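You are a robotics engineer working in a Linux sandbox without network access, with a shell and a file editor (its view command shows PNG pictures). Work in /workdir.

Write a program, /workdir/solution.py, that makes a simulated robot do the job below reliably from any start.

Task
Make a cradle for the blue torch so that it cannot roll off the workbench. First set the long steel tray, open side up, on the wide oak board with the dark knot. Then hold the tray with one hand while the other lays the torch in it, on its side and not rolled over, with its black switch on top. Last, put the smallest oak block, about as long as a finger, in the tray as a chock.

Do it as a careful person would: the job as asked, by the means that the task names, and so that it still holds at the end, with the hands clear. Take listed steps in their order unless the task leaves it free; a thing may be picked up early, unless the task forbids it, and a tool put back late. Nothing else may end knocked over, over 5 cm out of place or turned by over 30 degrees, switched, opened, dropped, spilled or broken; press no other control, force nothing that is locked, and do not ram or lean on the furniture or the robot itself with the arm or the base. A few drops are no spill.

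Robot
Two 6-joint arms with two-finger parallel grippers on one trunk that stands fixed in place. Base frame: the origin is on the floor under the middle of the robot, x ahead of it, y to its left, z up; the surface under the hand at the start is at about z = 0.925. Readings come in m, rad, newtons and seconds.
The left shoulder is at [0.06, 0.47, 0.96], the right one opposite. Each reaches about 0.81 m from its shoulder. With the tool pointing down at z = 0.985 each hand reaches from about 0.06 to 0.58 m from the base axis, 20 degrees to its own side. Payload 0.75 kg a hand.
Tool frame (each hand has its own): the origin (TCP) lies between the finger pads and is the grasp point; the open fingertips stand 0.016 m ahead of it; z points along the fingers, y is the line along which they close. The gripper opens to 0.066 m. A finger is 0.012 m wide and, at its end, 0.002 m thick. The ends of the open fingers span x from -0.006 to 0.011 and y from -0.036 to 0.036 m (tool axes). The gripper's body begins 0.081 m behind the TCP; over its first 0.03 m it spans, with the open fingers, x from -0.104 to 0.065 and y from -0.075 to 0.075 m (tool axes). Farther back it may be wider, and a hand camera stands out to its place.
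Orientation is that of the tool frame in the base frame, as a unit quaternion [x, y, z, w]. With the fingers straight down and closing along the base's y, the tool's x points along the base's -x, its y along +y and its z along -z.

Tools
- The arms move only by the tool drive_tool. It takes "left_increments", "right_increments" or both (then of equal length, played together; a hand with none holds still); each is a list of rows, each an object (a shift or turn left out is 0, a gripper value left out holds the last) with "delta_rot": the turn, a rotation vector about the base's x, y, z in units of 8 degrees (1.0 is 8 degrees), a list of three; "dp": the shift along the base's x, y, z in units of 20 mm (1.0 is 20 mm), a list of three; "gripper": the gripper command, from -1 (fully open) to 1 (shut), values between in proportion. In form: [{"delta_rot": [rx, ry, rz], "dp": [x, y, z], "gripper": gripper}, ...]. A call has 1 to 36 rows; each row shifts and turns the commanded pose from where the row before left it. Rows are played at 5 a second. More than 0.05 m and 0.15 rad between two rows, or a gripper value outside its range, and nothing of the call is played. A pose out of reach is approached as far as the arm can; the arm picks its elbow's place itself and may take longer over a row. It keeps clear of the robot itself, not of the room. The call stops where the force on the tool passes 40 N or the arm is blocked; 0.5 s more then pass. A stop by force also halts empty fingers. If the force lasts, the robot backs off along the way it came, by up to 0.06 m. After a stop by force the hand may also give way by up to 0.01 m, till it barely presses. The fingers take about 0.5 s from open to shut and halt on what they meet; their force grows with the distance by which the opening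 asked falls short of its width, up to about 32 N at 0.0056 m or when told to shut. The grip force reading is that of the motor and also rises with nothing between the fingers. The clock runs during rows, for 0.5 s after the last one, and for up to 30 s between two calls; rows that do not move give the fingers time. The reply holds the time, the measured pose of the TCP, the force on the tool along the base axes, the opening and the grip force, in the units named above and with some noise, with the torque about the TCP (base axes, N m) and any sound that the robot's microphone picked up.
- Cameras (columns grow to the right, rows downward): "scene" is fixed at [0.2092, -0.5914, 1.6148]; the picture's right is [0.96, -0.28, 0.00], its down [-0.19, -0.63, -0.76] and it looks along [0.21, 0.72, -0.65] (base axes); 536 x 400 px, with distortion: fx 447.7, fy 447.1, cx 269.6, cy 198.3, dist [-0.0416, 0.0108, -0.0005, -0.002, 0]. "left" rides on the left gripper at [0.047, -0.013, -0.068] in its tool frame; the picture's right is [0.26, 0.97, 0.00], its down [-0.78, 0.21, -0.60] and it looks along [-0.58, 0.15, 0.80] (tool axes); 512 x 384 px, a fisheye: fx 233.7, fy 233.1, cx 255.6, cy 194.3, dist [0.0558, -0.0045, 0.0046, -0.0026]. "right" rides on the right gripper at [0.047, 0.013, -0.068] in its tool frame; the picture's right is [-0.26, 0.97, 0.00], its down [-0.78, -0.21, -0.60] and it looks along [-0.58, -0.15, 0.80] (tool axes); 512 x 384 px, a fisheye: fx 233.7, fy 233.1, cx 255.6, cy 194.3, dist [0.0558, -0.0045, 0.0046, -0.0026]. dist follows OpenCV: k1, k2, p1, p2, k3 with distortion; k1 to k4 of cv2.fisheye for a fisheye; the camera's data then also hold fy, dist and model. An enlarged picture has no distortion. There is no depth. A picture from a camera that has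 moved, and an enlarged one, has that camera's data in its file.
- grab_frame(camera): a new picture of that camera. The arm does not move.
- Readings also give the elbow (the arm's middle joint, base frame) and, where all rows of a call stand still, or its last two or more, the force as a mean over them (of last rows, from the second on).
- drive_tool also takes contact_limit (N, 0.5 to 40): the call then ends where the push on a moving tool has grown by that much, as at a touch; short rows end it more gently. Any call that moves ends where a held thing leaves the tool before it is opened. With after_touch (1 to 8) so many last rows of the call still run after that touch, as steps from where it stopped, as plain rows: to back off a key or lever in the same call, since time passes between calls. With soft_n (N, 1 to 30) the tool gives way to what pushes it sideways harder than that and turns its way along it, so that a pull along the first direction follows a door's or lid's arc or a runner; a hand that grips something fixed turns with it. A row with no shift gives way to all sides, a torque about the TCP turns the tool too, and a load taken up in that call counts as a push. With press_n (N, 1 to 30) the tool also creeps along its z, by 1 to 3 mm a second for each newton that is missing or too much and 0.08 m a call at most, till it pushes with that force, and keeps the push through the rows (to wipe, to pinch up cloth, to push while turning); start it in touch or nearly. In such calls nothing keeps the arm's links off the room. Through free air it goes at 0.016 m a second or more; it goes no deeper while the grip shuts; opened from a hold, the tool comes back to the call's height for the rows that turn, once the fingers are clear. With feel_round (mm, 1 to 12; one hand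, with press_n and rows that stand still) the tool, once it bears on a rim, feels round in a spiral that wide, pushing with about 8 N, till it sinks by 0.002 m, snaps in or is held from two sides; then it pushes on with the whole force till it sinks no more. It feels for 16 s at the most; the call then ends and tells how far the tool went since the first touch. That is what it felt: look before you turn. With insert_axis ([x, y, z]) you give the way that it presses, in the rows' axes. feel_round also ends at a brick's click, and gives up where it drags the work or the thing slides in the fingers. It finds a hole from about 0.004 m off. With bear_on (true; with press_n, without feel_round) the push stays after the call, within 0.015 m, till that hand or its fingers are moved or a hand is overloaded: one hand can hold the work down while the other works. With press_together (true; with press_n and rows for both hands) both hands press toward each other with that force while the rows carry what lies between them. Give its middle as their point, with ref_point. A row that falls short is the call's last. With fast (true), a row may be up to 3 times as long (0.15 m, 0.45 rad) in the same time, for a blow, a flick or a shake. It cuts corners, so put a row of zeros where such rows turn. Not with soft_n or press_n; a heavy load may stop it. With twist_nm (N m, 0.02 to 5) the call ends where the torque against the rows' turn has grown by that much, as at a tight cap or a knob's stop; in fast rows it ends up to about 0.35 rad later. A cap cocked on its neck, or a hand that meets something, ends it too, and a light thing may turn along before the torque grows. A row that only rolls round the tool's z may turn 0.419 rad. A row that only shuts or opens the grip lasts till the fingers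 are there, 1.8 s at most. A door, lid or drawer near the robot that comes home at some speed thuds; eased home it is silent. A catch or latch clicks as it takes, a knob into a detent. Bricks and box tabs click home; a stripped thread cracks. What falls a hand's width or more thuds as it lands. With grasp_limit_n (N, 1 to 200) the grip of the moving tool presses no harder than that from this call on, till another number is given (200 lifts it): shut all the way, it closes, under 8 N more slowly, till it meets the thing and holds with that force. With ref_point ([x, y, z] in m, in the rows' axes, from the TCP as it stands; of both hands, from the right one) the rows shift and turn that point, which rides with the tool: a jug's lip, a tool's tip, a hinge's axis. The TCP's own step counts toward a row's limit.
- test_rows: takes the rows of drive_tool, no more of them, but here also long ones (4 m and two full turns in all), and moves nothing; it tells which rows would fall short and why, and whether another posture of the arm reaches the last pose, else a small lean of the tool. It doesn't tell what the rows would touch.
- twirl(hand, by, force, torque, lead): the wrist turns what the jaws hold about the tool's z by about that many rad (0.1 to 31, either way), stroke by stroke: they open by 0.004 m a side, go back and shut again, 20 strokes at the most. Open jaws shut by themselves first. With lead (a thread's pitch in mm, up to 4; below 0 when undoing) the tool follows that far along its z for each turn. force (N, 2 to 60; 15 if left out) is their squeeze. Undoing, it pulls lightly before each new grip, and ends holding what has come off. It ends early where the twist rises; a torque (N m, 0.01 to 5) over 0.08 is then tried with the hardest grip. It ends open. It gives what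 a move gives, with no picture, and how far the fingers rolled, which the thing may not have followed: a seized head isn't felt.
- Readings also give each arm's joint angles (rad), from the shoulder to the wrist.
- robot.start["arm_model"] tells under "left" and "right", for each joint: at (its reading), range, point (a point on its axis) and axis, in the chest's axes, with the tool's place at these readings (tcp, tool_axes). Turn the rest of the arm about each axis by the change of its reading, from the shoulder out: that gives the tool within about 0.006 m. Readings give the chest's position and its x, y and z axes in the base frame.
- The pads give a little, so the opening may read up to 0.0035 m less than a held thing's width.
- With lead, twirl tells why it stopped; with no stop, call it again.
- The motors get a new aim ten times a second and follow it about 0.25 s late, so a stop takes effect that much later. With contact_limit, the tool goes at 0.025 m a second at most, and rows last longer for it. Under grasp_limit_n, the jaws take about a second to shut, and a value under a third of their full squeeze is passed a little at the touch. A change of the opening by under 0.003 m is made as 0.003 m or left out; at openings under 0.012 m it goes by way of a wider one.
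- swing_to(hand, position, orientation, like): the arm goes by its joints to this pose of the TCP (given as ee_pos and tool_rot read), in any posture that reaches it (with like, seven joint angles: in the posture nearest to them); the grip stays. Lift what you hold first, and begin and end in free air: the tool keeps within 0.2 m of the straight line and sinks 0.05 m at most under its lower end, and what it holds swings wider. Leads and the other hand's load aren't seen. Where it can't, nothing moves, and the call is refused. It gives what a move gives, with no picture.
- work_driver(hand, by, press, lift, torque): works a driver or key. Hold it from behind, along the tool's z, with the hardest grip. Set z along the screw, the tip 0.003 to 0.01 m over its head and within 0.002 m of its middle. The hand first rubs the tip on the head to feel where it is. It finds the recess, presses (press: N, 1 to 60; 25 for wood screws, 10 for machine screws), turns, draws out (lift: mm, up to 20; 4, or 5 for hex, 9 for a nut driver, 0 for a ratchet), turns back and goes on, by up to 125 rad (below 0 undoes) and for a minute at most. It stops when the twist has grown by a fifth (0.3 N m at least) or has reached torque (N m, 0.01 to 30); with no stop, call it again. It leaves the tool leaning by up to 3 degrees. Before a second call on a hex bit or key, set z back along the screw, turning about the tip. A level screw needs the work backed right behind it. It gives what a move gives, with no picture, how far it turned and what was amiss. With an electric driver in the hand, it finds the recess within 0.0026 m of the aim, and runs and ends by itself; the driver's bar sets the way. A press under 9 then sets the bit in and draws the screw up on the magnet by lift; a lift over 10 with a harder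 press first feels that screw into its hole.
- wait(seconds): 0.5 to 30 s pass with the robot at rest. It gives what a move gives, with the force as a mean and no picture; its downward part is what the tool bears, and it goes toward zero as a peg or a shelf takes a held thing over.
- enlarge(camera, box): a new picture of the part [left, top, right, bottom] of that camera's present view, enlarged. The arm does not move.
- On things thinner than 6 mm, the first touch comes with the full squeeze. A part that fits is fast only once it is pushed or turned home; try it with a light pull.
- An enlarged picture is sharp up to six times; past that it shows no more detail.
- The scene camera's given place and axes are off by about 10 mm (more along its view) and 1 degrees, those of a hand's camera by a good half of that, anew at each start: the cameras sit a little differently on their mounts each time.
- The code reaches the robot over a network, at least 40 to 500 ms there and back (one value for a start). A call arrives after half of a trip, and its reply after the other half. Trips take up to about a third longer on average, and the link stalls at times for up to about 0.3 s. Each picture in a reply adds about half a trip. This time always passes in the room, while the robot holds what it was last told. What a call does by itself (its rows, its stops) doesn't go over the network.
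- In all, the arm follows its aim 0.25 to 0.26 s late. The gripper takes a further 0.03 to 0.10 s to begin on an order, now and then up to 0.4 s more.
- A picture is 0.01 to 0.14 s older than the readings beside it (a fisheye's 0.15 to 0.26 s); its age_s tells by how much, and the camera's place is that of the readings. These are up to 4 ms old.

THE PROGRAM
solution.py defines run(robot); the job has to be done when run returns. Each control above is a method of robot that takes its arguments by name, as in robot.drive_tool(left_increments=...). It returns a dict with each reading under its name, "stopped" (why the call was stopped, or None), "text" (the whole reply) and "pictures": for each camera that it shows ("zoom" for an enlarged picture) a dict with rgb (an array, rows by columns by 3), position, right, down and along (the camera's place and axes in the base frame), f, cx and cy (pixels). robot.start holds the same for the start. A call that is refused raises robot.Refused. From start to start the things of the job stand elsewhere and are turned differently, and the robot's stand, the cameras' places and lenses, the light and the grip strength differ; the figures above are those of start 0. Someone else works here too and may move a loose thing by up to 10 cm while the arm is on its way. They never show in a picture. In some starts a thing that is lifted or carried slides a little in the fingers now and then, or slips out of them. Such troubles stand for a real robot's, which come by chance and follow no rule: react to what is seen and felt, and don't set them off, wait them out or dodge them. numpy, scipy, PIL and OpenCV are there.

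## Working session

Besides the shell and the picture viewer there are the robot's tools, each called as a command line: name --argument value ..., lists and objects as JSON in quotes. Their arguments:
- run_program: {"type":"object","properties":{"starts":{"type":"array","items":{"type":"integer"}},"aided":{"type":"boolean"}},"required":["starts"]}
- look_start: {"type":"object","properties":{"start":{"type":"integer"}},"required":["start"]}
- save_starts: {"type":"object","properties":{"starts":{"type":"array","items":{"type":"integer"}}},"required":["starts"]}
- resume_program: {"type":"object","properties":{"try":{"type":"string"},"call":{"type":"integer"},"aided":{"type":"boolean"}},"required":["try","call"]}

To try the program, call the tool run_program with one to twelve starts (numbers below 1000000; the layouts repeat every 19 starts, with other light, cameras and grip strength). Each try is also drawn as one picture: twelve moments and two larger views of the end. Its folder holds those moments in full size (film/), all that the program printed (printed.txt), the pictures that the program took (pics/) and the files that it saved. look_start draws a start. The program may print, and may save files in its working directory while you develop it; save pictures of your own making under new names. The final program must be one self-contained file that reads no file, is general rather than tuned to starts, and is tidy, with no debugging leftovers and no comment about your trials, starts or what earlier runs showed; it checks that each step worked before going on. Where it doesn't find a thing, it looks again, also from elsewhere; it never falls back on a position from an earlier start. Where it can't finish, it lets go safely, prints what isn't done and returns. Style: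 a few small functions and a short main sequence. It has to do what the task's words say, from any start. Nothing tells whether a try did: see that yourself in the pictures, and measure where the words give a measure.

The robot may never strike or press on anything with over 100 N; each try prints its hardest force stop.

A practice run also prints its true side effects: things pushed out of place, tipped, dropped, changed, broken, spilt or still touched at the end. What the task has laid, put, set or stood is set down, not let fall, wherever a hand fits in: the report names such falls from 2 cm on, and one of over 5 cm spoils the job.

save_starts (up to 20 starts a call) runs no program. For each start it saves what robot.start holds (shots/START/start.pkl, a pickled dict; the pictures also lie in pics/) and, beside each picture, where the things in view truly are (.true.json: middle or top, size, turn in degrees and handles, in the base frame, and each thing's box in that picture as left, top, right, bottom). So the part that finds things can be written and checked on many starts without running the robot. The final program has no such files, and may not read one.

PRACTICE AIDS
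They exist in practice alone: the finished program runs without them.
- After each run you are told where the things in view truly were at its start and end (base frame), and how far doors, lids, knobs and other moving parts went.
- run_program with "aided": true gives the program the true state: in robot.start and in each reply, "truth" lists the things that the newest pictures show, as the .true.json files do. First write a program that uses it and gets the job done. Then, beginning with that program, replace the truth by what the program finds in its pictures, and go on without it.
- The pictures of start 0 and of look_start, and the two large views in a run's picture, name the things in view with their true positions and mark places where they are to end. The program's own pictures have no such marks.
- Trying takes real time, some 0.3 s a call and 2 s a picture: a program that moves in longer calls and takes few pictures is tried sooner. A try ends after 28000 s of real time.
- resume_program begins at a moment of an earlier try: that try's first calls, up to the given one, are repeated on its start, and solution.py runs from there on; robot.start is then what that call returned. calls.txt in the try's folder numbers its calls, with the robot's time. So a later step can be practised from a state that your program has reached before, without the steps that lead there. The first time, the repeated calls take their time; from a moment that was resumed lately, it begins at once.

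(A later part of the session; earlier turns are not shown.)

```bash
cd /workdir && cat src/50_plan.py
```

```text
# ---------------------------------------------------------------- planning

BENCH = flat(0.5, 0, 0, 0), slab(3, 3, 0, BENCH_Z)
UNFIT = 3    # the cost from which a plan will not do


def cheapest(options):
    """The cheapest of some (cost, choices ...) options."""
    return min(options, key=lambda option: option[0])


def rim_grip(x, pitch, lean=0.0):
    """A grip on the tray's left wall, sloping as the wall does but for a lean."""
    return hand_at((x, 0.061, 0.024), 0, pitch, lean - 20 * DEG)


def side_grip(thing, x, heading, pitch, roll=0.0):
    """A grip across the torch or the block, as deep as keeps the fingertips off the ground."""
    height, gap = (0.0197, 0.007) if thing is TORCH else (0.01, 0.007)
    pose = frame((x, 0, height), turn(x=roll)) @ hand_at((0, 0, 0), heading, pitch)
    lowest = apply(pose, finger_points(0.044))[:, 2].min()
    return pose @ frame((0, 0, min((gap - 0.009 * abs(roll) - lowest) / pose[2, 2], 0)))


def torch_grips(x, heading, pitch, *leans):
    """Equally deep grips on the torch that lean sideways by several angles."""
    steepest = max(leans, key=abs)
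    return [rolled(lean - steepest) @ side_grip(TORCH, x, heading, pitch, steepest) for lean in leans]


def reach_cost(hand, pose, hover=0.03):
    effort = max(hand.effort(pose), hand.effort(raised(pose, hover)) - 0.1)
    return effort ** 3 + 40 * max(effort - 0.95, 0)


def room_cost(hand, thing, pose):
    """How tight it is for a hand on its way down to a grip on a thing."""
    body = clearance(apply(pose, BODY_POINTS), [BENCH, *hand.things()])
    around = hand.things(thing)
    if lies_over(hand.places[thing], hand.places[TRAY], 0.1, 0.052) and hand.places[thing][2, 3] > BOARD_Z:
        around = hand.things(thing, TRAY) + [(hand.places[TRAY], wall) for wall in TRAY_WALLS]
    jaws = clearance(apply(pose, finger_points(0.046)) + corners([0], [0], (0, 0.015, 0.03))[:, None], around)
    return (max(0.02 - body, 0) / 0.014) ** 2 + (max(0.004 - jaws, 0) / 0.004) ** 2


def pose_cost(hand, thing, pose):
    return reach_cost(hand, pose) + room_cost(hand, thing, pose)


class Laying:
    """The ways for the right hand to lay a torch that is rolled by some angle, and for the left to hold the tray."""

    def __init__(self, roll=0.0):
        self.lays, self.holds, costs = [], [], []
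        for (x, grip_x, cost), pitch, lean in itertools.product([(0, 0.008, 0), (-0.008, 0, 0.5), (-0.012, -0.012, 2)],
                                                                np.arange(15, 46, 10) * DEG, (0, 12 * DEG)):
            steepest = max(lean, abs(lean + roll))
            grip, _ = torch_grips(grip_x, 0, pitch, lean, lean + roll)
            self.lays.append((flat(x, -0.022, FLOOR, 3 * DEG), grip))    # on the right side, which leaves room for the chock
            costs.append(cost + pitch ** 2 + 10 * steepest ** 2 + UNFIT * (steepest > 27 * DEG))
        self.costs = np.empty((len(costs), 0))
        for x, pitch in itertools.product((0, 0.03, 0.05, 0.07), np.arange(-20, 31, 10) * DEG):
            self.holds.append(rim_grip(x, pitch))
            body = apply(self.holds[-1], BODY_POINTS)
            gaps = [clearance(body, [(raised(spot @ grip, height), solid) for solid in BODY for height in (0, 0.04)])
                    for spot, grip in self.lays]
            self.costs = np.c_[self.costs, costs + (np.maximum(0.035 - np.array(gaps), 0) / 0.02) ** 2 + pitch ** 2]

    def cheapest(self, left, right, tray, pick_costs=0):
        """The cost, the torch's pose in the tray, the grip on it and the hold, with the tray where the left has it."""
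        lay_costs = np.array([reach_cost(right, right.shared(tray) @ spot @ grip) for spot, grip in self.lays])
        beyond = np.array([apply(tray @ hold, BODY_POINTS)[:, 0].max() - tray[0, 3] - 0.1 for hold in self.holds])
        hold_costs = [reach_cost(left, tray @ hold) for hold in self.holds] + (np.maximum(beyond, 0) / 0.03) ** 2
        costs = self.costs + (lay_costs + pick_costs)[:, None] + hold_costs
        lay, hold = np.unravel_index(np.argmin(costs), costs.shape)
        return costs[lay, hold], *self.lays[lay], self.holds[hold]


def plan_tray(left, right):
    """The grip on the tray as it lies, the same grip on it when level, and the pose on the board that suits both arms."""
    tray, board, laying, options = left.places[TRAY], left.places[BOARD], Laying(), []
    picks = [(reach_cost(left, tray @ grip, 0.06) + pitch ** 2, grip, rim_grip(0, pitch))
             for pitch in np.arange(15, 36, 10) * DEG for grip in [rim_grip(0, pitch, -np.arcsin(tray[2, 1]))]]
    shifts = sorted(corners(*[np.linspace(-1.2, 1.2, 7)] * 2, [0]), key=np.linalg.norm)
    for shift, yaw in itertools.product(shifts, np.arange(10, 65, 10) * DEG):
        goal = flat(*apply(board, shift * [0.03, 0.021, 0])[:2], BOARD_Z, yaw)
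        cost, *grips = cheapest((cost + reach_cost(left, goal @ level), grip, level) for cost, grip, level in picks)
        cost += shift @ shift + 0.8 * abs(wrap(yaw - yaw_of(board), np.pi))
        if not options or cost + laying.costs.min() < cheapest(options)[0]:
            options.append((cost + laying.cheapest(left, right, goal)[0], *grips, goal))
    return cheapest(options)[1:]


def plan_torch(left, right, roll):
    """What it adds to the cost to take the torch as it lies, its pose in the tray, the grip on it and the hold."""
    laying, torch = Laying(roll), right.places[TORCH] @ rolled(roll)
    pick_costs = [pose_cost(right, TORCH, torch @ grip) for _, grip in laying.lays]
    cost, *plan = laying.cheapest(left, right, left.places[TRAY], pick_costs)
    return cost - Laying().cheapest(left, right, left.places[TRAY])[0], *plan


def chock_pose(right):
    """The block's pose beside the torch's handle, on the side with more room."""
    torch, tray = right.places[TORCH], right.places[TRAY]
    x, y, _ = apply(inverse(tray) @ torch, (-0.035, 0, 0))
    return tray @ flat(np.clip(x, -0.05, 0.05), np.clip(y - np.sign(y) * 0.048, -0.03, 0.03), FLOOR, 0)


def plan_block(right):
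    """The cost of taking the block straight to the tray, the grip, and the same grip on its pose there."""
    block, goal = right.places[BLOCK], chock_pose(right)
    return cheapest((pose_cost(right, BLOCK, block @ grip) + reach_cost(right, goal @ there) + pitch ** 2, grip, there)
                    for heading, pitch in itertools.product((0, np.pi), np.arange(0, 46, 5) * DEG)
                    for grip, there in [(side_grip(BLOCK, 0, heading, pitch), side_grip(BLOCK, 0, 0, pitch))])


def plan_regrip(right, thing, roll):
    """The grips by which to take a thing and to put it down again, rolled back as far as may be."""
    place, options = right.places[thing], []
    for heading, pitch in itertools.product((0, np.pi), np.arange(0, 46, 15) * DEG):
        if thing is TORCH:
            for lean in np.clip([roll / 2, roll / 4, 0, -0.25, 0.25, -0.5, 0.5], -0.52, 0.52):
                after = np.clip(lean - roll, -0.52, 0.52)
                cost = pitch ** 2 + lean ** 2 + after ** 2 + 3 * abs(roll - lean + after)
                for x in (0.008, -0.02) if abs(roll - lean) < 40 * DEG else (-0.02,):    # off the switch
                    options.append((cost - 20 * x, *torch_grips(x, heading, pitch, lean, after)))
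        else:
            for askew, lean in itertools.product(np.arange(-25, 26, 12.5) * DEG, np.arange(-20, 21, 10) * DEG):
                grip = side_grip(BLOCK, 0, heading + askew, pitch, lean)
                options.append((pitch ** 2 + 4 * askew ** 2 + 10 * lean ** 2, grip, flat(0, 0, 0, -askew) @ grip))
    return cheapest((cost + pose_cost(right, thing, place @ grip), grip, after) for cost, grip, after in options)[1:]


def handy_pose(right, thing, grip):
    """A free pose on the bench to put a thing by a grip, from which it is easy to take to the tray."""
    here, options = right.places[thing], []
    points = np.vstack([solid.points for solid in thing.solids])
    spots = [here[:3, 3], *corners(np.arange(0.42, 0.55, 0.04), right.places[BOARD][1, 3] - np.arange(0.17, 0.3, 0.04), [0])]
    for (x, y, _), turned in itertools.product(spots, np.arange(-90, 91, 15) * DEG):
        pose = flat(x, y, BENCH_Z, right.bearing(flat(x, y, 0, 0)) + turned)
        tight = max(0.04 - clearance(apply(pose, points), right.things(thing)), 0)
        cost = (tight / 0.012) ** 2 + 4 * np.linalg.norm((pose - here)[:2, 3]) + 20 * max(0.4 - x, 0) + 0.3 * turned ** 2
        if not options or cost < cheapest(options)[0]:
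            cost += sum(pose_cost(right, thing, pose @ g) for g in (grip, side_grip(thing, 0, 0, 30 * DEG)))
            options.append((cost, pose))
    return cheapest(options)[1]
```

```bash
cd /workdir && cat src/30_arm.py
```

```text
# ---------------------------------------------------------------- moving

UPPER_ARM, FOREARM, HAND = 0.30585, 0.3, 0.2
WIDE = 0.066
STIFFNESS = 600    # N/m at the tool
BODY_BOXES = [((-0.025, 0.025), (-0.075, 0.075), (-0.12, -0.07)),      # finger rail
              ((-0.104, 0.065), (-0.025, 0.025), (-0.125, -0.081)),    # camera brackets
              ((-0.04, 0.04), (-0.04, 0.04), (-0.24, -0.1))]           # wrist
BODY = [Solid(corners(*box)) for box in BODY_BOXES]
BODY_POINTS = np.vstack([corners(*(np.linspace(a, b, int((b - a) / 0.03) + 2) for a, b in box)) for box in BODY_BOXES])
# Cross-sections of a finger: x from, x to, y from, y to (from the jaw's plane), z.
FINGER_END = (-0.0027, 0.0072, 0.0001, 0.0014, 0.016), (-0.0154, 0.0144, 0.0036, 0.0174, -0.02)
FINGER_STEM = *FINGER_END, (-0.032, 0.012, 0.006, 0.03, -0.065)
FINGER_ROOT = ((-0.01, 0.014, 0.003, 0.022, -0.018), (-0.01, 0.028, 0.003, 0.023, -0.032),
               (-0.01, 0.032, 0.003, 0.023, -0.046), (-0.01, 0.022, 0.003, 0.023, -0.07))


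def fingers(opening, sections):
    points = np.vstack([corners(s[:2], s[2:4], s[4:]) for s in sections]) + [0, opening / 2, 0]
    return [Solid(points), Solid(points * [1, -1, 1])]


def finger_points(opening):
    """Points all over both fingers."""
    tip, neck, *rest = (corners(np.linspace(*s[:2], 3), s[2:4], s[4:]) for s in FINGER_STEM + FINGER_ROOT)
    points = np.vstack([*np.linspace(tip, neck, 7), *rest]) + [0, opening / 2, 0]
    return np.vstack([points, points * [1, -1, 1]])


def hand_at(position, heading=0.0, pitch=0.0, roll=0.0):
    """A tool pose with the fingers pointing down, forward by pitch and to the left by roll."""
    return frame(position, turn(z=heading) @ turn(x=roll) @ turn(y=np.pi - pitch))


def wrist_of(pose):
    return pose[:3, 3] - HAND * pose[:3, 2]


def clearance(points, obstacles):
    """How far some points stay from the (pose, solid) obstacles."""
    return min(solid.distance(apply(inverse(place), points)).min() for place, solid in obstacles)


class Arm:
    """Moves a tool to true poses, as far as the errors of its readings have been learnt."""

    def __init__(self, robot, side):
        self.robot, self.side, self.reply, self.other = robot, side, robot.start, None
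        chest = frame(robot.start["chest position"], np.transpose(robot.start["chest axes"]))
        self.shoulder = apply(chest, robot.start["arm_model"][side]["point"][1])
        self.wrist_offsets, self.rise, self.aim = np.zeros(3), 0.0, self.reading

    @property
    def reading(self):
        return frame(self.reply[self.side + "_ee_pos"],
                     Rotation.from_quat(self.reply[self.side + "_tool_rot"]).as_matrix())

    @property
    def opening(self):
        return self.reply[self.side + "_opening"]

    @property
    def push(self):
        """The upward force on the tool, the joints' friction included."""
        return self.reply[self.side + "_ft_force"][2]

    @property
    def pose(self):
        return self.corrected(self.reading)

    def corrected(self, reading, sign=1):
        """The true pose at a reading or, with sign -1, the reading at a true pose."""
        error = turn(*sign * self.wrist_axes(reading) @ self.wrist_offsets)
        return raised(about(wrist_of(reading), error) @ reading, sign * self.rise)

    def learn(self, error):
        """Take in that the tool's true pose is error @ pose, in height and orientation."""
        true = error @ self.pose
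        self.wrist_offsets += np.linalg.solve(self.wrist_axes(self.reading), turn_vector(error[:3, :3]))
        self.rise += true[2, 3] - self.pose[2, 3]

    def bearing(self, place):
        return np.arctan2(*(place[:3, 3] - self.shoulder)[1::-1])

    def forearm(self, reading):
        """The forearm's axes (z along it), and the wrist's distance and bearing from the shoulder."""
        x, y, z = wrist = wrist_of(reading) - self.shoulder
        stretch, bearing = np.linalg.norm(wrist), np.arctan2(y, x)
        bend = np.arccos(min((FOREARM ** 2 + stretch ** 2 - UPPER_ARM ** 2) / (2 * FOREARM * stretch), 1))
        return turn(z=bearing) @ turn(y=np.arctan2(np.hypot(x, y), z) + bend), stretch, bearing

    def wrist_axes(self, reading):
        along, tool = self.forearm(reading)[0][:, 2], reading[:3, 2]
        return np.transpose([along, unit(np.cross(along, tool)), tool])

    def posture(self, reading):
        """The wrist's distance and bearing from the shoulder, and its three joint angles."""
        axes, stretch, bearing = self.forearm(reading)
        m = axes.T @ reading[:3, :3]
        return stretch, bearing, np.arctan2(m[1, 2], m[0, 2]), np.arccos(m[2, 2]), np.arctan2(m[2, 1], -m[2, 0])

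    def effort(self, pose):
        """How awkward a pose is for the arm: 0 when easy, 1 near its limits."""
        stretch, _, twist, flex, spin = self.posture(self.corrected(pose, -1))
        return max(0, (stretch - 0.53) / 0.06, (0.26 - stretch) / 0.06, (abs(twist) - 1.0) / 0.6,
                   (flex - 1.85) / 0.25, (0.7 - flex) / 0.35, (abs(spin) - 2.3) / 0.6)

    def within_reach(self, pose):
        """The pose, drawn back toward the shoulder as far as the arm needs."""
        back = unit((self.shoulder - wrist_of(pose)) * [1, 1, 0])
        poses = (frame(back * way) @ pose for way in np.arange(0, 0.3, 0.003))
        return next((p for p in poses if self.effort(p) < 1), pose)

    def play(self, rows, **options):
        """Play rows and let the arm settle. A stop makes the measured poses the commanded ones."""
        rows = rows + [{}]
        for k in range(0, len(rows), 36):
            reply = self.robot.drive_tool(**{self.side + "_increments": rows[k:k + 36]}, **options)
            self.reply = self.other.reply = reply
            if reply["stopped"] or "out of reach" in reply["text"]:
                self.aim, self.other.aim = self.reading, self.other.reading
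                break

    def drive(self, aim, step):
        """Move the commanded pose, the wrist going straight and the hand turning the way it can."""
        start, self.aim = self.aim, aim
        change = np.subtract(self.posture(aim), self.posture(start))
        yaw = change[1] - change[4]
        rest = turn_vector(turn(z=-yaw) @ aim[:3, :3] @ start[:3, :3].T)
        angle = abs(yaw + rest[2]) + np.linalg.norm(rest[:2])
        count = int(max(np.linalg.norm(aim[:3, 3] - start[:3, 3]) / step, angle / min(6 * step, 0.12))) + 1
        poses = []
        for t in np.linspace(0, 1, count + 1):
            rotation = turn(z=t * yaw) @ turn(*t * rest) @ start[:3, :3]
            between = (1 - t) * start + t * aim
            poses.append(frame(between[:3, 3] + HAND * (rotation[:, 2] - between[:3, 2]) * [1, 1, 0], rotation))
        self.play([{"dp": ((b - a)[:3, 3] / 0.02).tolist(),
                    "delta_rot": (turn_vector(b[:3, :3] @ a[:3, :3].T) / (8 * DEG)).tolist()}
                   for a, b in zip(poses, poses[1:])])

    def nudge(self, pose, step=0.008):
        """Shift the command by what still lies between the tool and a pose."""
        now = self.pose
        self.drive(frame((self.aim + pose - now)[:3, 3], pose[:3, :3] @ now[:3, :3].T @ self.aim[:3, :3]), step)

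    def move(self, pose, tolerance=0.015, step=0.02):
        """Go to a pose, as near as it is in reach, and correct what the soft joints leave over."""
        pose = self.within_reach(pose)
        if apart(self.pose, pose) > 0.08 or pose[2, 3] > self.pose[2, 3] + 0.015:
            self.drive(raised(self.corrected(pose, -1), 0.008), step)
        for _ in range(3):
            if apart(self.pose, pose) > tolerance:
                self.nudge(pose, step / 2)
        if apart(self.pose, pose) > 0.025:
            raise Trouble(f"the {self.side} hand was held up")

    def sink(self, pose, leeway=0.005):
        """Come down to a pose from a little above; friction holds the joints back, so that takes several pushes."""
        self.move(raised(pose, 0.018), 0.005)
        self.nudge(raised(pose, 0.007), 0.005)
        for _ in range(8):
            left_over = self.pose[2, 3] - pose[2, 3]
            if left_over < 0.001 or self.push > 14:
                break
            self.nudge(pose if left_over > 0.003 else raised(self.pose, -0.003), 0.004)
        left_over = self.pose[2, 3] - pose[2, 3]
        if self.push > 10:
            self.drive(raised(self.aim, (self.push - 6) / STIFFNESS), 0.01)
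        if left_over > leeway:
            raise Trouble(f"the {self.side} hand met something on its way down")

    def set_jaws(self, opening, force=200):
        self.play([{"gripper": float(np.clip(1 - 2 * opening / WIDE, -1, 1))}, {}], grasp_limit_n=force)
```

```bash
cd /workdir && cat src/10_geometry.py
```

```text
"""Cradle a torch: tray onto the board, torch into the held tray, block beside it.

Things are found by fitting their outlines in the pictures. Each hand steers by its
own camera, because the arm's readings are several millimetres and degrees off.
"""
import contextlib
import itertools

import cv2
import numpy as np
from scipy.spatial import ConvexHull
from scipy.spatial.transform import Rotation

DEG = np.pi / 180
UP = np.array([0.0, 0.0, 1.0])
BENCH_Z = 0.925


class Trouble(Exception):
    """A step did not work."""


# ---------------------------------------------------------------- geometry

def turn(x=0.0, y=0.0, z=0.0):
    """The rotation matrix of a rotation vector."""
    return cv2.Rodrigues(np.array([x, y, z], float))[0]


def turn_vector(matrix):
    return Rotation.from_matrix(matrix).as_rotvec()


def frame(position=(0, 0, 0), rotation=np.eye(3)):
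    pose = np.eye(4)
    pose[:3, :3], pose[:3, 3] = rotation, position
    return pose


def flat(x, y, z, yaw):
    return frame((x, y, z), turn(z=yaw))


def inverse(pose):
    return frame(-pose[:3, :3].T @ pose[:3, 3], pose[:3, :3].T)


def apply(pose, points):
    return np.asarray(points, float) @ pose[:3, :3].T + pose[:3, 3]


def raised(pose, height):
    return frame(height * UP) @ pose


def about(point, rotation):
    """The motion that turns things about a point."""
    return frame(point - rotation @ point, rotation)


def apart(a, b):
    """How far two poses are apart, a degree counting as 1.5 mm."""
    gap = inverse(a) @ b
    return max(np.linalg.norm(gap[:3, 3]), 0.086 * np.linalg.norm(turn_vector(gap[:3, :3])))


def yaw_of(pose):
    return np.arctan2(pose[1, 0], pose[0, 0])


def levelled(pose, height):
    return flat(*pose[:2, 3], height, yaw_of(pose))


def is_level(pose):
    return pose[2, 2] > 1 - 1e-9


def wrap(angle, period=2 * np.pi):
    return (angle + period / 2) % period - period / 2


def unit(vectors):
    return vectors / (np.linalg.norm(vectors, axis=-1, keepdims=True) + 1e-12)


def corners(xs, ys, zs):
    return np.array(list(itertools.product(xs, ys, zs)), float)


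class Solid:
    """A convex body, given by points on it."""

    def __init__(self, *points):
        self.points = np.vstack(points)
        hull = ConvexHull(self.points)
        self.planes = hull.equations
        self.faces = np.c_[np.repeat(np.arange(len(hull.simplices)), 3), hull.neighbors.ravel()]
        self.edges = hull.simplices[:, [[1, 2], [0, 2], [0, 1]]].reshape(-1, 2)

    def outline(self, eye, step):
        """Points on the outline seen from the eye, with their tangents and outward normals."""
        front = (self.planes[:, :3] @ eye + self.planes[:, 3] > 0)[self.faces]
        start, end = self.points[self.edges[front[:, 0] & ~front[:, 1]].T]
        lengths = np.linalg.norm(end - start, axis=1)
        ends = np.cumsum(lengths)
        along = np.arange(step / 2, lengths.sum(), step)
        edge = np.searchsorted(ends, along)
        tangents = unit(end - start)[edge]
        points = end[edge] - tangents * (ends[edge] - along)[:, None]
        normals = unit(np.cross(tangents, points - eye))
        normals *= np.sign(np.sum(normals * (points - self.points.mean(0)), 1))[:, None]
        return np.stack([points, tangents, normals])

    def hides(self, eye, points, margin, reach=1.0):
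        """Whether the rays from the eye to the points pass through the body."""
        slope = (points - eye) @ self.planes[:, :3].T + 1e-12
        crossing = (margin - self.planes[:, :3] @ eye - self.planes[:, 3]) / slope
        enters = np.where(slope < 0, crossing, 0).max(-1)
        leaves = np.where(slope > 0, crossing, reach).min(-1)
        return np.maximum(enters, 0) < np.minimum(leaves, reach)

    def distance(self, points):
        """How far the points lie outside the body, at least."""
        return (points @ self.planes[:, :3].T + self.planes[:, 3]).max(-1)


def rounded_ring(length, width, radius, z):
    angles = (np.linspace(0, 1, 6) + np.arange(4)[:, None]) * np.pi / 2
    centres = np.array([[1, 1], [-1, 1], [-1, -1], [1, -1]]) * [length / 2 - radius, width / 2 - radius]
    ring = centres[:, None] + radius * np.stack([np.cos(angles), np.sin(angles)], -1)
    return np.c_[ring.reshape(-1, 2), np.full(angles.size, z)]


def lathe(*profile):
    """Points on a body of revolution about x, from (x, radius) pairs."""
    angles = np.arange(24) * np.pi / 12
    return np.array([[x, r * np.cos(a), r * np.sin(a)] for x, r in profile for a in angles])


def slab(length, width, bottom, top):
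    return Solid(corners((-length / 2, length / 2), (-width / 2, width / 2), (bottom, top)))


# ---------------------------------------------------------------- the things

class Thing:
    """A thing's shape, lying along x with its foot at the origin, and how it shows."""

    def __init__(self, name, cue, level, solids, faces=(), period=np.pi, mirrored=False):
        self.name, self.cue, self.level, self.period = name, cue, level, period
        self.solids, self.faces, self.mirrored = solids, faces, mirrored
        self.radius = max(np.linalg.norm(s.points[:, :2], axis=1).max() for s in solids)

    def outline(self, pose, eye, whole=True):
        """Outline points, tangents and normals; unless whole, only those of its bright faces."""
        eye = apply(inverse(pose), eye)
        parts = [face.outline(eye, self.radius / 30) for face in self.faces]
        for solid in self.solids if whole or not parts else ():
            part = solid.outline(eye, self.radius / 30)
            for other in self.solids:
                if other is not solid:
                    part = part[:, ~other.hides(eye, part[0], -0.0003, reach=9)]
            parts.append(part)
        outline = np.concatenate(parts, 1) @ pose[:3, :3].T
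        points, tangents, normals = outline[:, outline[2, :, 2] > -0.3] if self.mirrored else outline
        return points + pose[:3, 3], tangents, normals


TORCH_AXIS = frame((0, 0, 0.0193), turn(y=-2.9 * DEG))
SWITCH_AT = -16 * DEG    # the middle of the switch, about the axis, when the torch lies switch up
TORCH = Thing("torch", "blue", 0.02, [
    Solid(apply(TORCH_AXIS, lathe((-0.0825, 0.013), (-0.0805, 0.015), (0.024, 0.015)))),
    Solid(apply(TORCH_AXIS, lathe((0.021, 0.015), (0.042, 0.022), (0.0825, 0.022))))], period=2 * np.pi)
TRAY = Thing("tray", "steel", 0.023, [
    Solid(rounded_ring(0.225, 0.125, 0.036, 0.0232), rounded_ring(0.207, 0.107, 0.027, 0.002))])
TRAY_WALLS = [Solid(corners((-0.11, 0.11), (side * 0.0525, side * 0.1), [0.002]),
                    corners((-0.11, 0.11), (side * 0.0615, side * 0.1), [0.0232])) for side in (-1, 1)]
BOARD = Thing("board", "pale", 0.038, [slab(0.2, 0.14, 0, 0.038)], [slab(0.2, 0.14, 0.0378, 0.038)])
BLOCK = Thing("block", "pale", 0.02, [slab(0.06, 0.03, 0, 0.02)], [slab(0.06, 0.03, 0.0198, 0.02)])
# How each thing may look: the block can stand on its edge, and the steel mirrors the lower edges of what lies in it.
ON_WOOD = {BOARD: [BOARD], TRAY: [TRAY], TORCH: [TORCH],
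           BLOCK: [BLOCK, Thing("block", "pale", 0.03, [slab(0.06, 0.02, 0, 0.03)], [slab(0.06, 0.02, 0.0298, 0.03)])]}
ON_STEEL = {TORCH: [Thing("torch", "blue", 0.02, TORCH.solids, period=2 * np.pi, mirrored=True)],
            BLOCK: [Thing("block", "warm", look.level, look.solids, mirrored=True) for look in ON_WOOD[BLOCK]]}
BOARD_Z = BENCH_Z + 0.038
FLOOR = 0.004    # the tray's floor above its foot


def rolled(angle):
    """The turn of the torch about its own axis."""
    return TORCH_AXIS @ frame(rotation=turn(x=angle)) @ inverse(TORCH_AXIS)
```

```bash
cd /workdir && cat src/20_vision.py; cat work/dbg.py work/trace.py
```

```text
# ---------------------------------------------------------------- seeing

def sample(image, pixels):
    pixels = pixels.astype(np.float32)
    return cv2.remap(image, pixels[..., 0], pixels[..., 1], cv2.INTER_LINEAR, borderMode=cv2.BORDER_REPLICATE)


class View:
    """A picture, the correction of its camera's pose, and the (pose, solid) pairs in the way."""

    def __init__(self, picture, correction=np.eye(4), covers=()):
        self.picture, self.covers = picture, list(covers)
        axes = np.transpose([picture["right"], picture["down"], picture["along"]])
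        self.pose = correction @ frame(picture["position"], axes)
        red, green, blue = cv2.split(cv2.GaussianBlur(picture["rgb"].astype(np.float32), (0, 0), 0.7))
        cool = (blue - red) / (blue + red + 20)
        bench = corners(np.arange(0.3, 0.8, 0.015), np.arange(-0.4, 0.5, 0.015), [BENCH_Z])
        bench = bench[self.shows(bench)]
        cool -= np.percentile(sample(cool, self.project(bench)[None]) if len(bench) else cool, 30)
        # Each cue is higher on its thing than around it; a step of 1 is a faint edge.
        self.cues = {"blue": np.clip(cool, 0.1, 0.35) / 0.04, "steel": np.clip(cool, -0.01, 0.22) / 0.022,
                     "pale": np.log(blue + 15) / 0.1, "dark": -np.clip(green, 60, 110) / 12}
        self.cues["warm"] = -self.cues["steel"]
        self.wood = ((cool < 0.055) | (red > 215)).astype(np.float32)

    @property
    def eye(self):
        return self.pose[:3, 3]

    def project(self, points):
        lens = self.picture
        x, y, z = np.moveaxis(apply(inverse(self.pose), points), -1, 0)
        if lens.get("model") == "fisheye":
            radius = np.hypot(x, y) + 1e-12
            angle = np.minimum(np.arctan2(radius, z), 1.5)
            scale = angle * np.polyval([*lens["dist"][::-1], 1], angle ** 2) / radius
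            x, y = x * scale, y * scale
        else:
            x, y = x / np.maximum(z, 1e-3), y / np.maximum(z, 1e-3)
            k1, k2, p1, p2, k3 = lens.get("dist", np.zeros(5))
            r2 = np.minimum(x * x + y * y, 1.5)
            scale = np.polyval([k3, k2, k1, 1], r2)
            x, y = (x * scale + 2 * p1 * x * y + p2 * (r2 + 2 * x * x),
                    y * scale + 2 * p2 * x * y + p1 * (r2 + 2 * y * y))
        return np.stack([lens["cx"] + lens["f"] * x, lens["cy"] + lens.get("fy", lens["f"]) * y], -1)

    def shows(self, points):
        """Whether the points lie in the picture, with nothing known in front of them."""
        lens, pixels = self.picture, self.project(points)
        shown = np.all((pixels > 3) & (pixels < np.array(lens["rgb"].shape[1::-1]) - 4), -1)
        if lens.get("model") == "fisheye":
            shown &= np.linalg.norm(pixels - [lens["cx"], lens["cy"]], axis=-1) < 1.11 * lens["f"]
        for pose, solid in self.covers:
            local = inverse(pose)
            shown &= ~solid.hides(apply(local, self.eye), apply(local, points), 0.0015)
        return shown

    def edges(self, cue, points, tangents, normals, reach):
        """For each outline point the best edge within reach pixels: place, normal, strength."""
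        pixels = self.project(points)
        along = unit(self.project(points + 1e-4 * tangents) - pixels)
        across = along[:, ::-1] * [1, -1]
        across *= np.sign(np.sum(across * (self.project(points + 1e-4 * normals) - pixels), 1))[:, None]
        span = 4 if reach > 4 else 3
        steps = np.arange(-2 * reach - span, 2 * reach + span + 1) / 2
        lines = pixels[:, None] + steps[:, None] * across[:, None]
        profiles = np.mean([sample(self.cues[cue], lines + k * along[:, None]) for k in (-1.5, 0, 1.5)], 0)
        drops, steps = profiles[:, :-2 * span] - profiles[:, 2 * span:], steps[span:-span]
        best = np.clip(np.argmax(drops * np.exp(-0.3 * (steps / reach) ** 2), 1), 1, len(steps) - 2)
        before, peak, after = (drops[np.arange(len(best)), best + k] for k in (-1, 0, 1))
        shift = np.clip((before - after) / np.minimum(2 * (before - 2 * peak + after), -1e-9), -1, 1)
        return pixels + across * (steps[best] + shift / 2)[:, None], across, peak


def search(view, thing, guess, spread, yaw_spread, count=3):
    """The flat poses around a guess at which the picture best matches the thing's outline."""
    cell = max(thing.radius / 45, 0.002, max(spread) / 200)
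    blur, rim = 1.6, int(1.4 * thing.radius / cell) + 4
    height = guess[2, 3] + thing.level
    xs, ys = (np.arange(-int(s / cell) - rim, int(s / cell) + rim + 1) * cell for s in spread)
    grid = np.stack(np.meshgrid(guess[0, 3] + xs, guess[1, 3] + ys, height), -1)[:, :, 0]
    pixels = view.project(grid)
    slope = -np.array(np.gradient(cv2.GaussianBlur(sample(view.cues[thing.cue], pixels), (0, 0), blur))[::-1])
    slope *= view.shows(grid) / np.sqrt(np.sum(slope ** 2, 0) + (0.6 / blur) ** 2)
    if thing.cue == "pale":
        slope *= cv2.erode(sample(view.wood, pixels), np.ones((3, 3)))
    step = 2.5 * cell / thing.radius
    yaws = yaw_of(guess) + step * np.arange(-int(yaw_spread / step), int(yaw_spread / step) + 1)
    scores = []
    for yaw in yaws:
        points, _, normals = thing.outline(flat(*guess[:3, 3], yaw), view.eye, whole=False)
        shadow = view.eye + (points - view.eye) * (height - view.eye[2]) / (points[:, 2:] - view.eye[2])
        columns, rows = np.clip(np.rint((shadow - guess[:3, 3])[:, :2] / cell).astype(int), -rim, rim).T + rim
        score = 0
        for component, weights in zip(slope, unit(normals[:, :2]).T):
            stencil = np.zeros((2 * rim + 1, 2 * rim + 1), np.float32)
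            np.add.at(stencil, (rows, columns), weights / len(points))
            score = score + cv2.matchTemplate(component.astype(np.float32), stencil, cv2.TM_CCORR)
        scores.append(score)
    scores, found, near = np.array(scores), [], int(0.012 / cell)
    for _ in range(count):
        k, row, column = np.unravel_index(np.argmax(scores), scores.shape)
        found.append((scores[k, row, column], flat(*grid[row + rim, column + rim, :2], guess[2, 3], yaws[k])))
        alike = np.abs(wrap(yaws - yaws[k], thing.period)) < 0.5
        scores[alike, max(row - near, 0):row + near + 1, max(column - near, 0):column + near + 1] = -1
    return found


class Fit:
    """A thing's outline fitted to a picture, starting from a guess.

    The guess may slide and turn flat (giving pose), and then rise and tilt (by skew) about
    the pivot or else about itself. slack holds the likely sizes of the slide, turn, rise and tilt.
    """

    def __init__(self, view, thing, guess, slack, pivot=None, reaches=(14, 8, 5, 3, 3)):
        def unpack(x):
            return (frame((x[0], x[1], 0)) @ about(guess[:3, 3], turn(z=x[2])),
                    raised(about(guess[:3, 3] if pivot is None else pivot, turn(x[4], x[5])), x[3]))

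        def misses(x):
            slide, skew = unpack(x * scale)
            return np.sum((view.project(apply(skew @ slide, points)) - pixels) * across, 1)

        scale, x = np.array(slack)[[0, 0, 1, 2, 3, 3]], np.zeros(6)
        self.pose, self.skew, self.matched, self.support, self.strain = guess, np.eye(4), 0.0, 0.0, 0.0
        for reach in reaches:
            slide, skew = unpack(x * scale)
            outline = np.array(thing.outline(skew @ slide @ guess, view.eye))
            shown = view.shows(outline[0]) if outline.size else np.zeros(0, bool)
            if shown.sum() < 12:
                return
            pixels, across, strength = view.edges(thing.cue, *outline[:, shown], reach)
            pixels, across = pixels[strength > 1], across[strength > 1]
            points = apply(inverse(skew @ slide), outline[0, shown][strength > 1])
            for _ in range(4):
                miss = misses(x)
                slopes = np.transpose([(misses(x + 1e-3 * e) - miss) / 1e-3 for e in np.eye(6)])
                weighted = slopes.T * 0.25 / (1 + (miss / max(reach / 3, 1)) ** 2) ** 2
                x = x - np.linalg.solve(weighted @ slopes + np.eye(6), weighted @ miss + x)
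        slide, self.skew = unpack(x * scale)
        self.pose = slide @ guess
        good = np.sum(np.abs(misses(x)) < 1.5)
        self.matched, self.support = good / len(shown), good / shown.sum()
        self.strain = np.linalg.norm(x[3:])

    @property
    def sure(self):
        return self.matched > 0.25 and self.support > 0.66 and self.strain < 4


def sure_fits(view, thing, guess, spread, yaw_spread, slack, pivot=None):
    """The sure fits of a thing at and around a guess, as (merit, fit) pairs."""
    found = search(view, thing, guess, (spread, spread), yaw_spread)
    tilt = inverse(levelled(guess, guess[2, 3])) @ guess
    starts = [(found[0][0], guess)] + [(score, pose @ tilt) for score, pose in found]
    fits = [(score, Fit(view, thing, pose, slack, pivot)) for score, pose in starts]
    return [(score + fit.matched - 0.03 * fit.strain - 0.1 * np.linalg.norm((fit.pose - guess)[:2, 3]) / spread, fit)
            for score, fit in fits if fit.sure]


def best_fit(rated):
    return max(rated, key=lambda pair: pair[0])[1]


def switch_roll(view, pose):
    """By how much the torch is rolled about its axis, as its switch shows; None if that is out of sight."""
    axis = pose @ TORCH_AXIS
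    _, y, z = apply(inverse(axis), view.eye)
    angles, xs = np.arctan2(-y, z) + np.arange(-50, 51, 2) * DEG, np.arange(-0.01, 0.028, 0.002)
    points = apply(axis, 0.0168 * np.c_[0 * angles, -np.sin(angles), np.cos(angles)] + corners(xs, [0], [0])[:, None])
    shown, pixels = view.shows(points), view.project(points)
    if not shown.any():
        return None
    blue = sample(view.picture["rgb"][..., 2].astype(np.float32), pixels)
    black = shown & (sample(view.cues["blue"], pixels) < 7.5) & (blue < 0.75 * np.percentile(blue[shown], 75))
    rolls = np.arctan2(-y, z) + np.arange(-70, 71) * DEG
    votes = (np.abs(xs[:, None] - xs) < 0.007) @ (2.0 * black - shown) @ (np.abs(angles[:, None] - rolls) < 19.5 * DEG)
    votes = votes.max(0)
    return wrap(rolls[votes == votes.max()].mean() - SWITCH_AT) if votes.max() > 18 else None
"""development helpers appended to experiments"""
import pickle
np.set_printoptions(precision=1,suppress=True,linewidth=200)
NAMES={'magnetic parts tray':('tray',90),'thick oak sample':('board',90),'torch':('torch',0),'oak scrap':('block',0)}
class Rec:
    def __init__(s, robot):
        s.r=robot; s.start=robot.start; s.Refused=robot.Refused; s.log=[('start',{},robot.start)]; s.truth={}; s.note(robot.start)
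    def note(s,r):
        for t in r.get('truth',[]):
            if t['name'] in NAMES: s.truth[NAMES[t['name']][0]]=t
    def __getattr__(s,name):
        def f(**k):
            r=getattr(s.r,name)(**k); s.log.append((name,k,r)); s.note(r)
            if r.get('stopped'): print('   STOP',len(s.log)-1,r['stopped'])
            if 'out of reach' in r['text']: print('   SHORT',len(s.log)-1,[l for l in r['text'].split('\n') if 'out of reach' in l])
            return r
        return f
    def save(s): pickle.dump(s.log,open('log.pkl','wb'))
    def pose(s,n):
        t=s.truth[n]; return flat(*t['centre'][:2],t['foot_top_z'][0],(t['yaw']+NAMES[t['name']][1])*DEG)
    def say(s,n):
        t=s.truth[n]; return f"{n} {t['centre']} yaw {t['yaw']} tilt {t['tilt']} z {t['foot_top_z']}"
def gap(a,b): 
    return f"{(a[:3,3]-b[:3,3])*1000}mm {turn_vector(a[:3,:3]@b[:3,:3].T)/DEG}deg"
def zoom_at(rb,p,half=45):
    u=View(rb.start['pictures']['scene']).project(np.array(p)); u=np.clip(u,[half*1.33,half],[535-half*1.33,399-half])
    return rb.enlarge(camera='scene',box=[int(u[0]-half*1.33),int(u[1]-half),int(u[0]+half*1.33),int(u[1]+half)])
"""dev wrapper: logs calls and prints belief against truth"""
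import traceback,time as _time
_run=run; RB=[None]; EVENTS=[]
def _n(): return len(RB[0].log)-1
def _say(*a): print(f"[{_n()}]",*a)
def _truth(name):
    rb=RB[0]
    if name not in rb.truth or 'centre' not in rb.truth[name]: return ''
    t=rb.truth[name]; return f"T({t['centre'][0]:.3f},{t['centre'][1]:.3f},z{t['foot_top_z'][0]:.3f} y{t['yaw']+NAMES[t['name']][1]:.0f} t{t['tilt']:.0f})"
def _p(p): return f"({p[0,3]:.3f},{p[1,3]:.3f},z{p[2,3]:.3f} y{yaw_of(p)/DEG:.0f} r{np.arcsin(p[2,1])/DEG:.0f} p{-np.arcsin(p[2,0])/DEG:.0f})"
def _ang(g):
    y=g[:3,1]
    return f"x{g[0,3]*1000:.0f} hd{np.arctan2(-y[0],y[1])/DEG:.0f} p{np.arcsin(g[2,0]/np.hypot(g[2,0],g[2,2]))/-DEG:.0f} r{np.arcsin(y[2])/DEG:.0f}"
_LAST=[None]
_sf=sure_fits
def sure_fits(view,thing,guess,spread,yaw_spread,slack,pivot=None):
    rs=_sf(view,thing,guess,spread,yaw_spread,slack,pivot); r=max(rs,key=lambda p:p[0],default=(0,None))
    EVENTS.append(dict(n=_n(),pic=RB[0].picno(view.picture),cam=view.pose,covers=[(p,s.points) for p,s in view.covers],thing=thing.name,cue=thing.cue,level=thing.level,mirrored=thing.mirrored,guess=guess,pivot=pivot,slack=slack,spread=spread,yaw_spread=yaw_spread,merit=r[0],fit=r[1] and (r[1].skew@r[1].pose)))
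    if r[1] and (_LAST[0] is None or r[0]>_LAST[0][0]): _LAST[0]=(*r,thing)
    return rs
def _q():
    r=_LAST[0]; _LAST[0]=None
    return '' if r is None else f"m{r[1].matched:.2f} s{r[1].support:.2f} st{r[1].strain:.1f}"+" EDGE"*(r[2].level==0.03)
Rec.picno=lambda s,pic:next((i for i,(n,k,r) in enumerate(s.log) if any(p is pic for p in r.get('pictures',{}).values())),-1)
def _wrap(owner,name,after):
    f=getattr(owner,name) if owner else globals()[name]
    def g(*a,**k):
        try: r=f(*a,**k)
        except Trouble as e:
            if not getattr(e,'told',0): _say('TROUBLE',name,e); e.told=1
            raise
        t=after(r,*a,**k)
        if t: _say(t)
        return r
    if owner: setattr(owner,name,g)
    else: globals()[name]=g
_wrap(Hand,'find',lambda r,h,th,*a,**k:f"{h.side[0]} find {th.name} "+(f"{_p(h.places[th])} {_q()}" if r else 'NO')+f" {_truth(th.name)}")
_wrap(Hand,'find_aslant',lambda r,h,th,pic,gs,*a:f"{h.side[0]} aslant {th.name} {_p(h.places[th]) if r else 'NO'} "+(f"guess {_p(gs[0])}" if len(gs)==1 else '')+f" {_q()} {_truth(th.name)}")
_wrap(Hand,'clasp',lambda r,h,th,*a:f"{h.side[0]} clasp {th.name} {h.opening:.4f} rel {(inverse(h.places[th])@h.pose)[:3,3]*1000} {_ang(inverse(h.places[th])@h.pose)}")
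_wrap(Hand,'sink',lambda r,h,p,*a:f"{h.side[0]} down {gap(h.pose,p)} push {h.push:.0f} open {h.opening:.4f}")
_wrap(Hand,'get_bearings',lambda r,h:f"{h.side[0]} bearings {h.wrist_offsets/DEG} rise {h.rise*1000:.0f} mount {h.mount[:3,3]*1000}")
_wrap(None,'switch_roll',lambda r,*a:f"roll {r if r is None else round(r/DEG)}")
_wrap(None,'plan_tray',lambda r,l,_:f"plan tray {_ang(r[0])} {_p(r[2])} off {(r[2]-l.places[BOARD])[:2,3]*1000}")
_wrap(None,'plan_torch',lambda r,*a:f"plan torch c{r[0]:.1f} x{r[1][0,3]*1000:.0f} {_ang(r[2])} hold {_ang(r[3])}")
_wrap(None,'plan_block',lambda r,*a:f"plan block c{r[0]:.1f} {_ang(r[1])}")
_wrap(None,'plan_regrip',lambda r,*a:f"plan regrip {_ang(r[0])} -> {_ang(r[1])}")
_wrap(None,'handy_pose',lambda r,*a:f"handy {_p(r)}")
_wrap(None,'steps_that_hold',lambda r,h,c:f'HOLD {r} of {c}')
_wrap(Hand,'still_sees',lambda r,h,th,p:f'still {th.name} {r}')
_wrap(Hand,'move',lambda *a,**k:None)
_wrap(Hand,'play',lambda *a,**k:None)
def run(robot):
    import sys,io
    RB[0]=rb=Rec(robot); out=sys.stdout; sys.stdout=buf=io.StringIO(); t0=_time.time()
    try: _run(rb)
    except Exception: traceback.print_exc(file=buf,limit=-3)
    finally:
        sys.stdout=out; rb.save(); pickle.dump(EVENTS,open('events.pkl','wb')); open('trace.txt','w').write(buf.getvalue())
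        print(' | '.join(l.replace('Trying again: the','').replace('plan regrip','regrip')[:(12 if l[0]=='[' else 45)] for l in buf.getvalue().split('\n') if l and (l[0]!='[' or 'regrip' in l) and 'left the tool' not in l)[-700:])
        print('calls',_n(),'clock',[r['clock'] for _,_,r in rb.log if 'clock' in r][-1],f'real {_time.time()-t0:.0f}')
```

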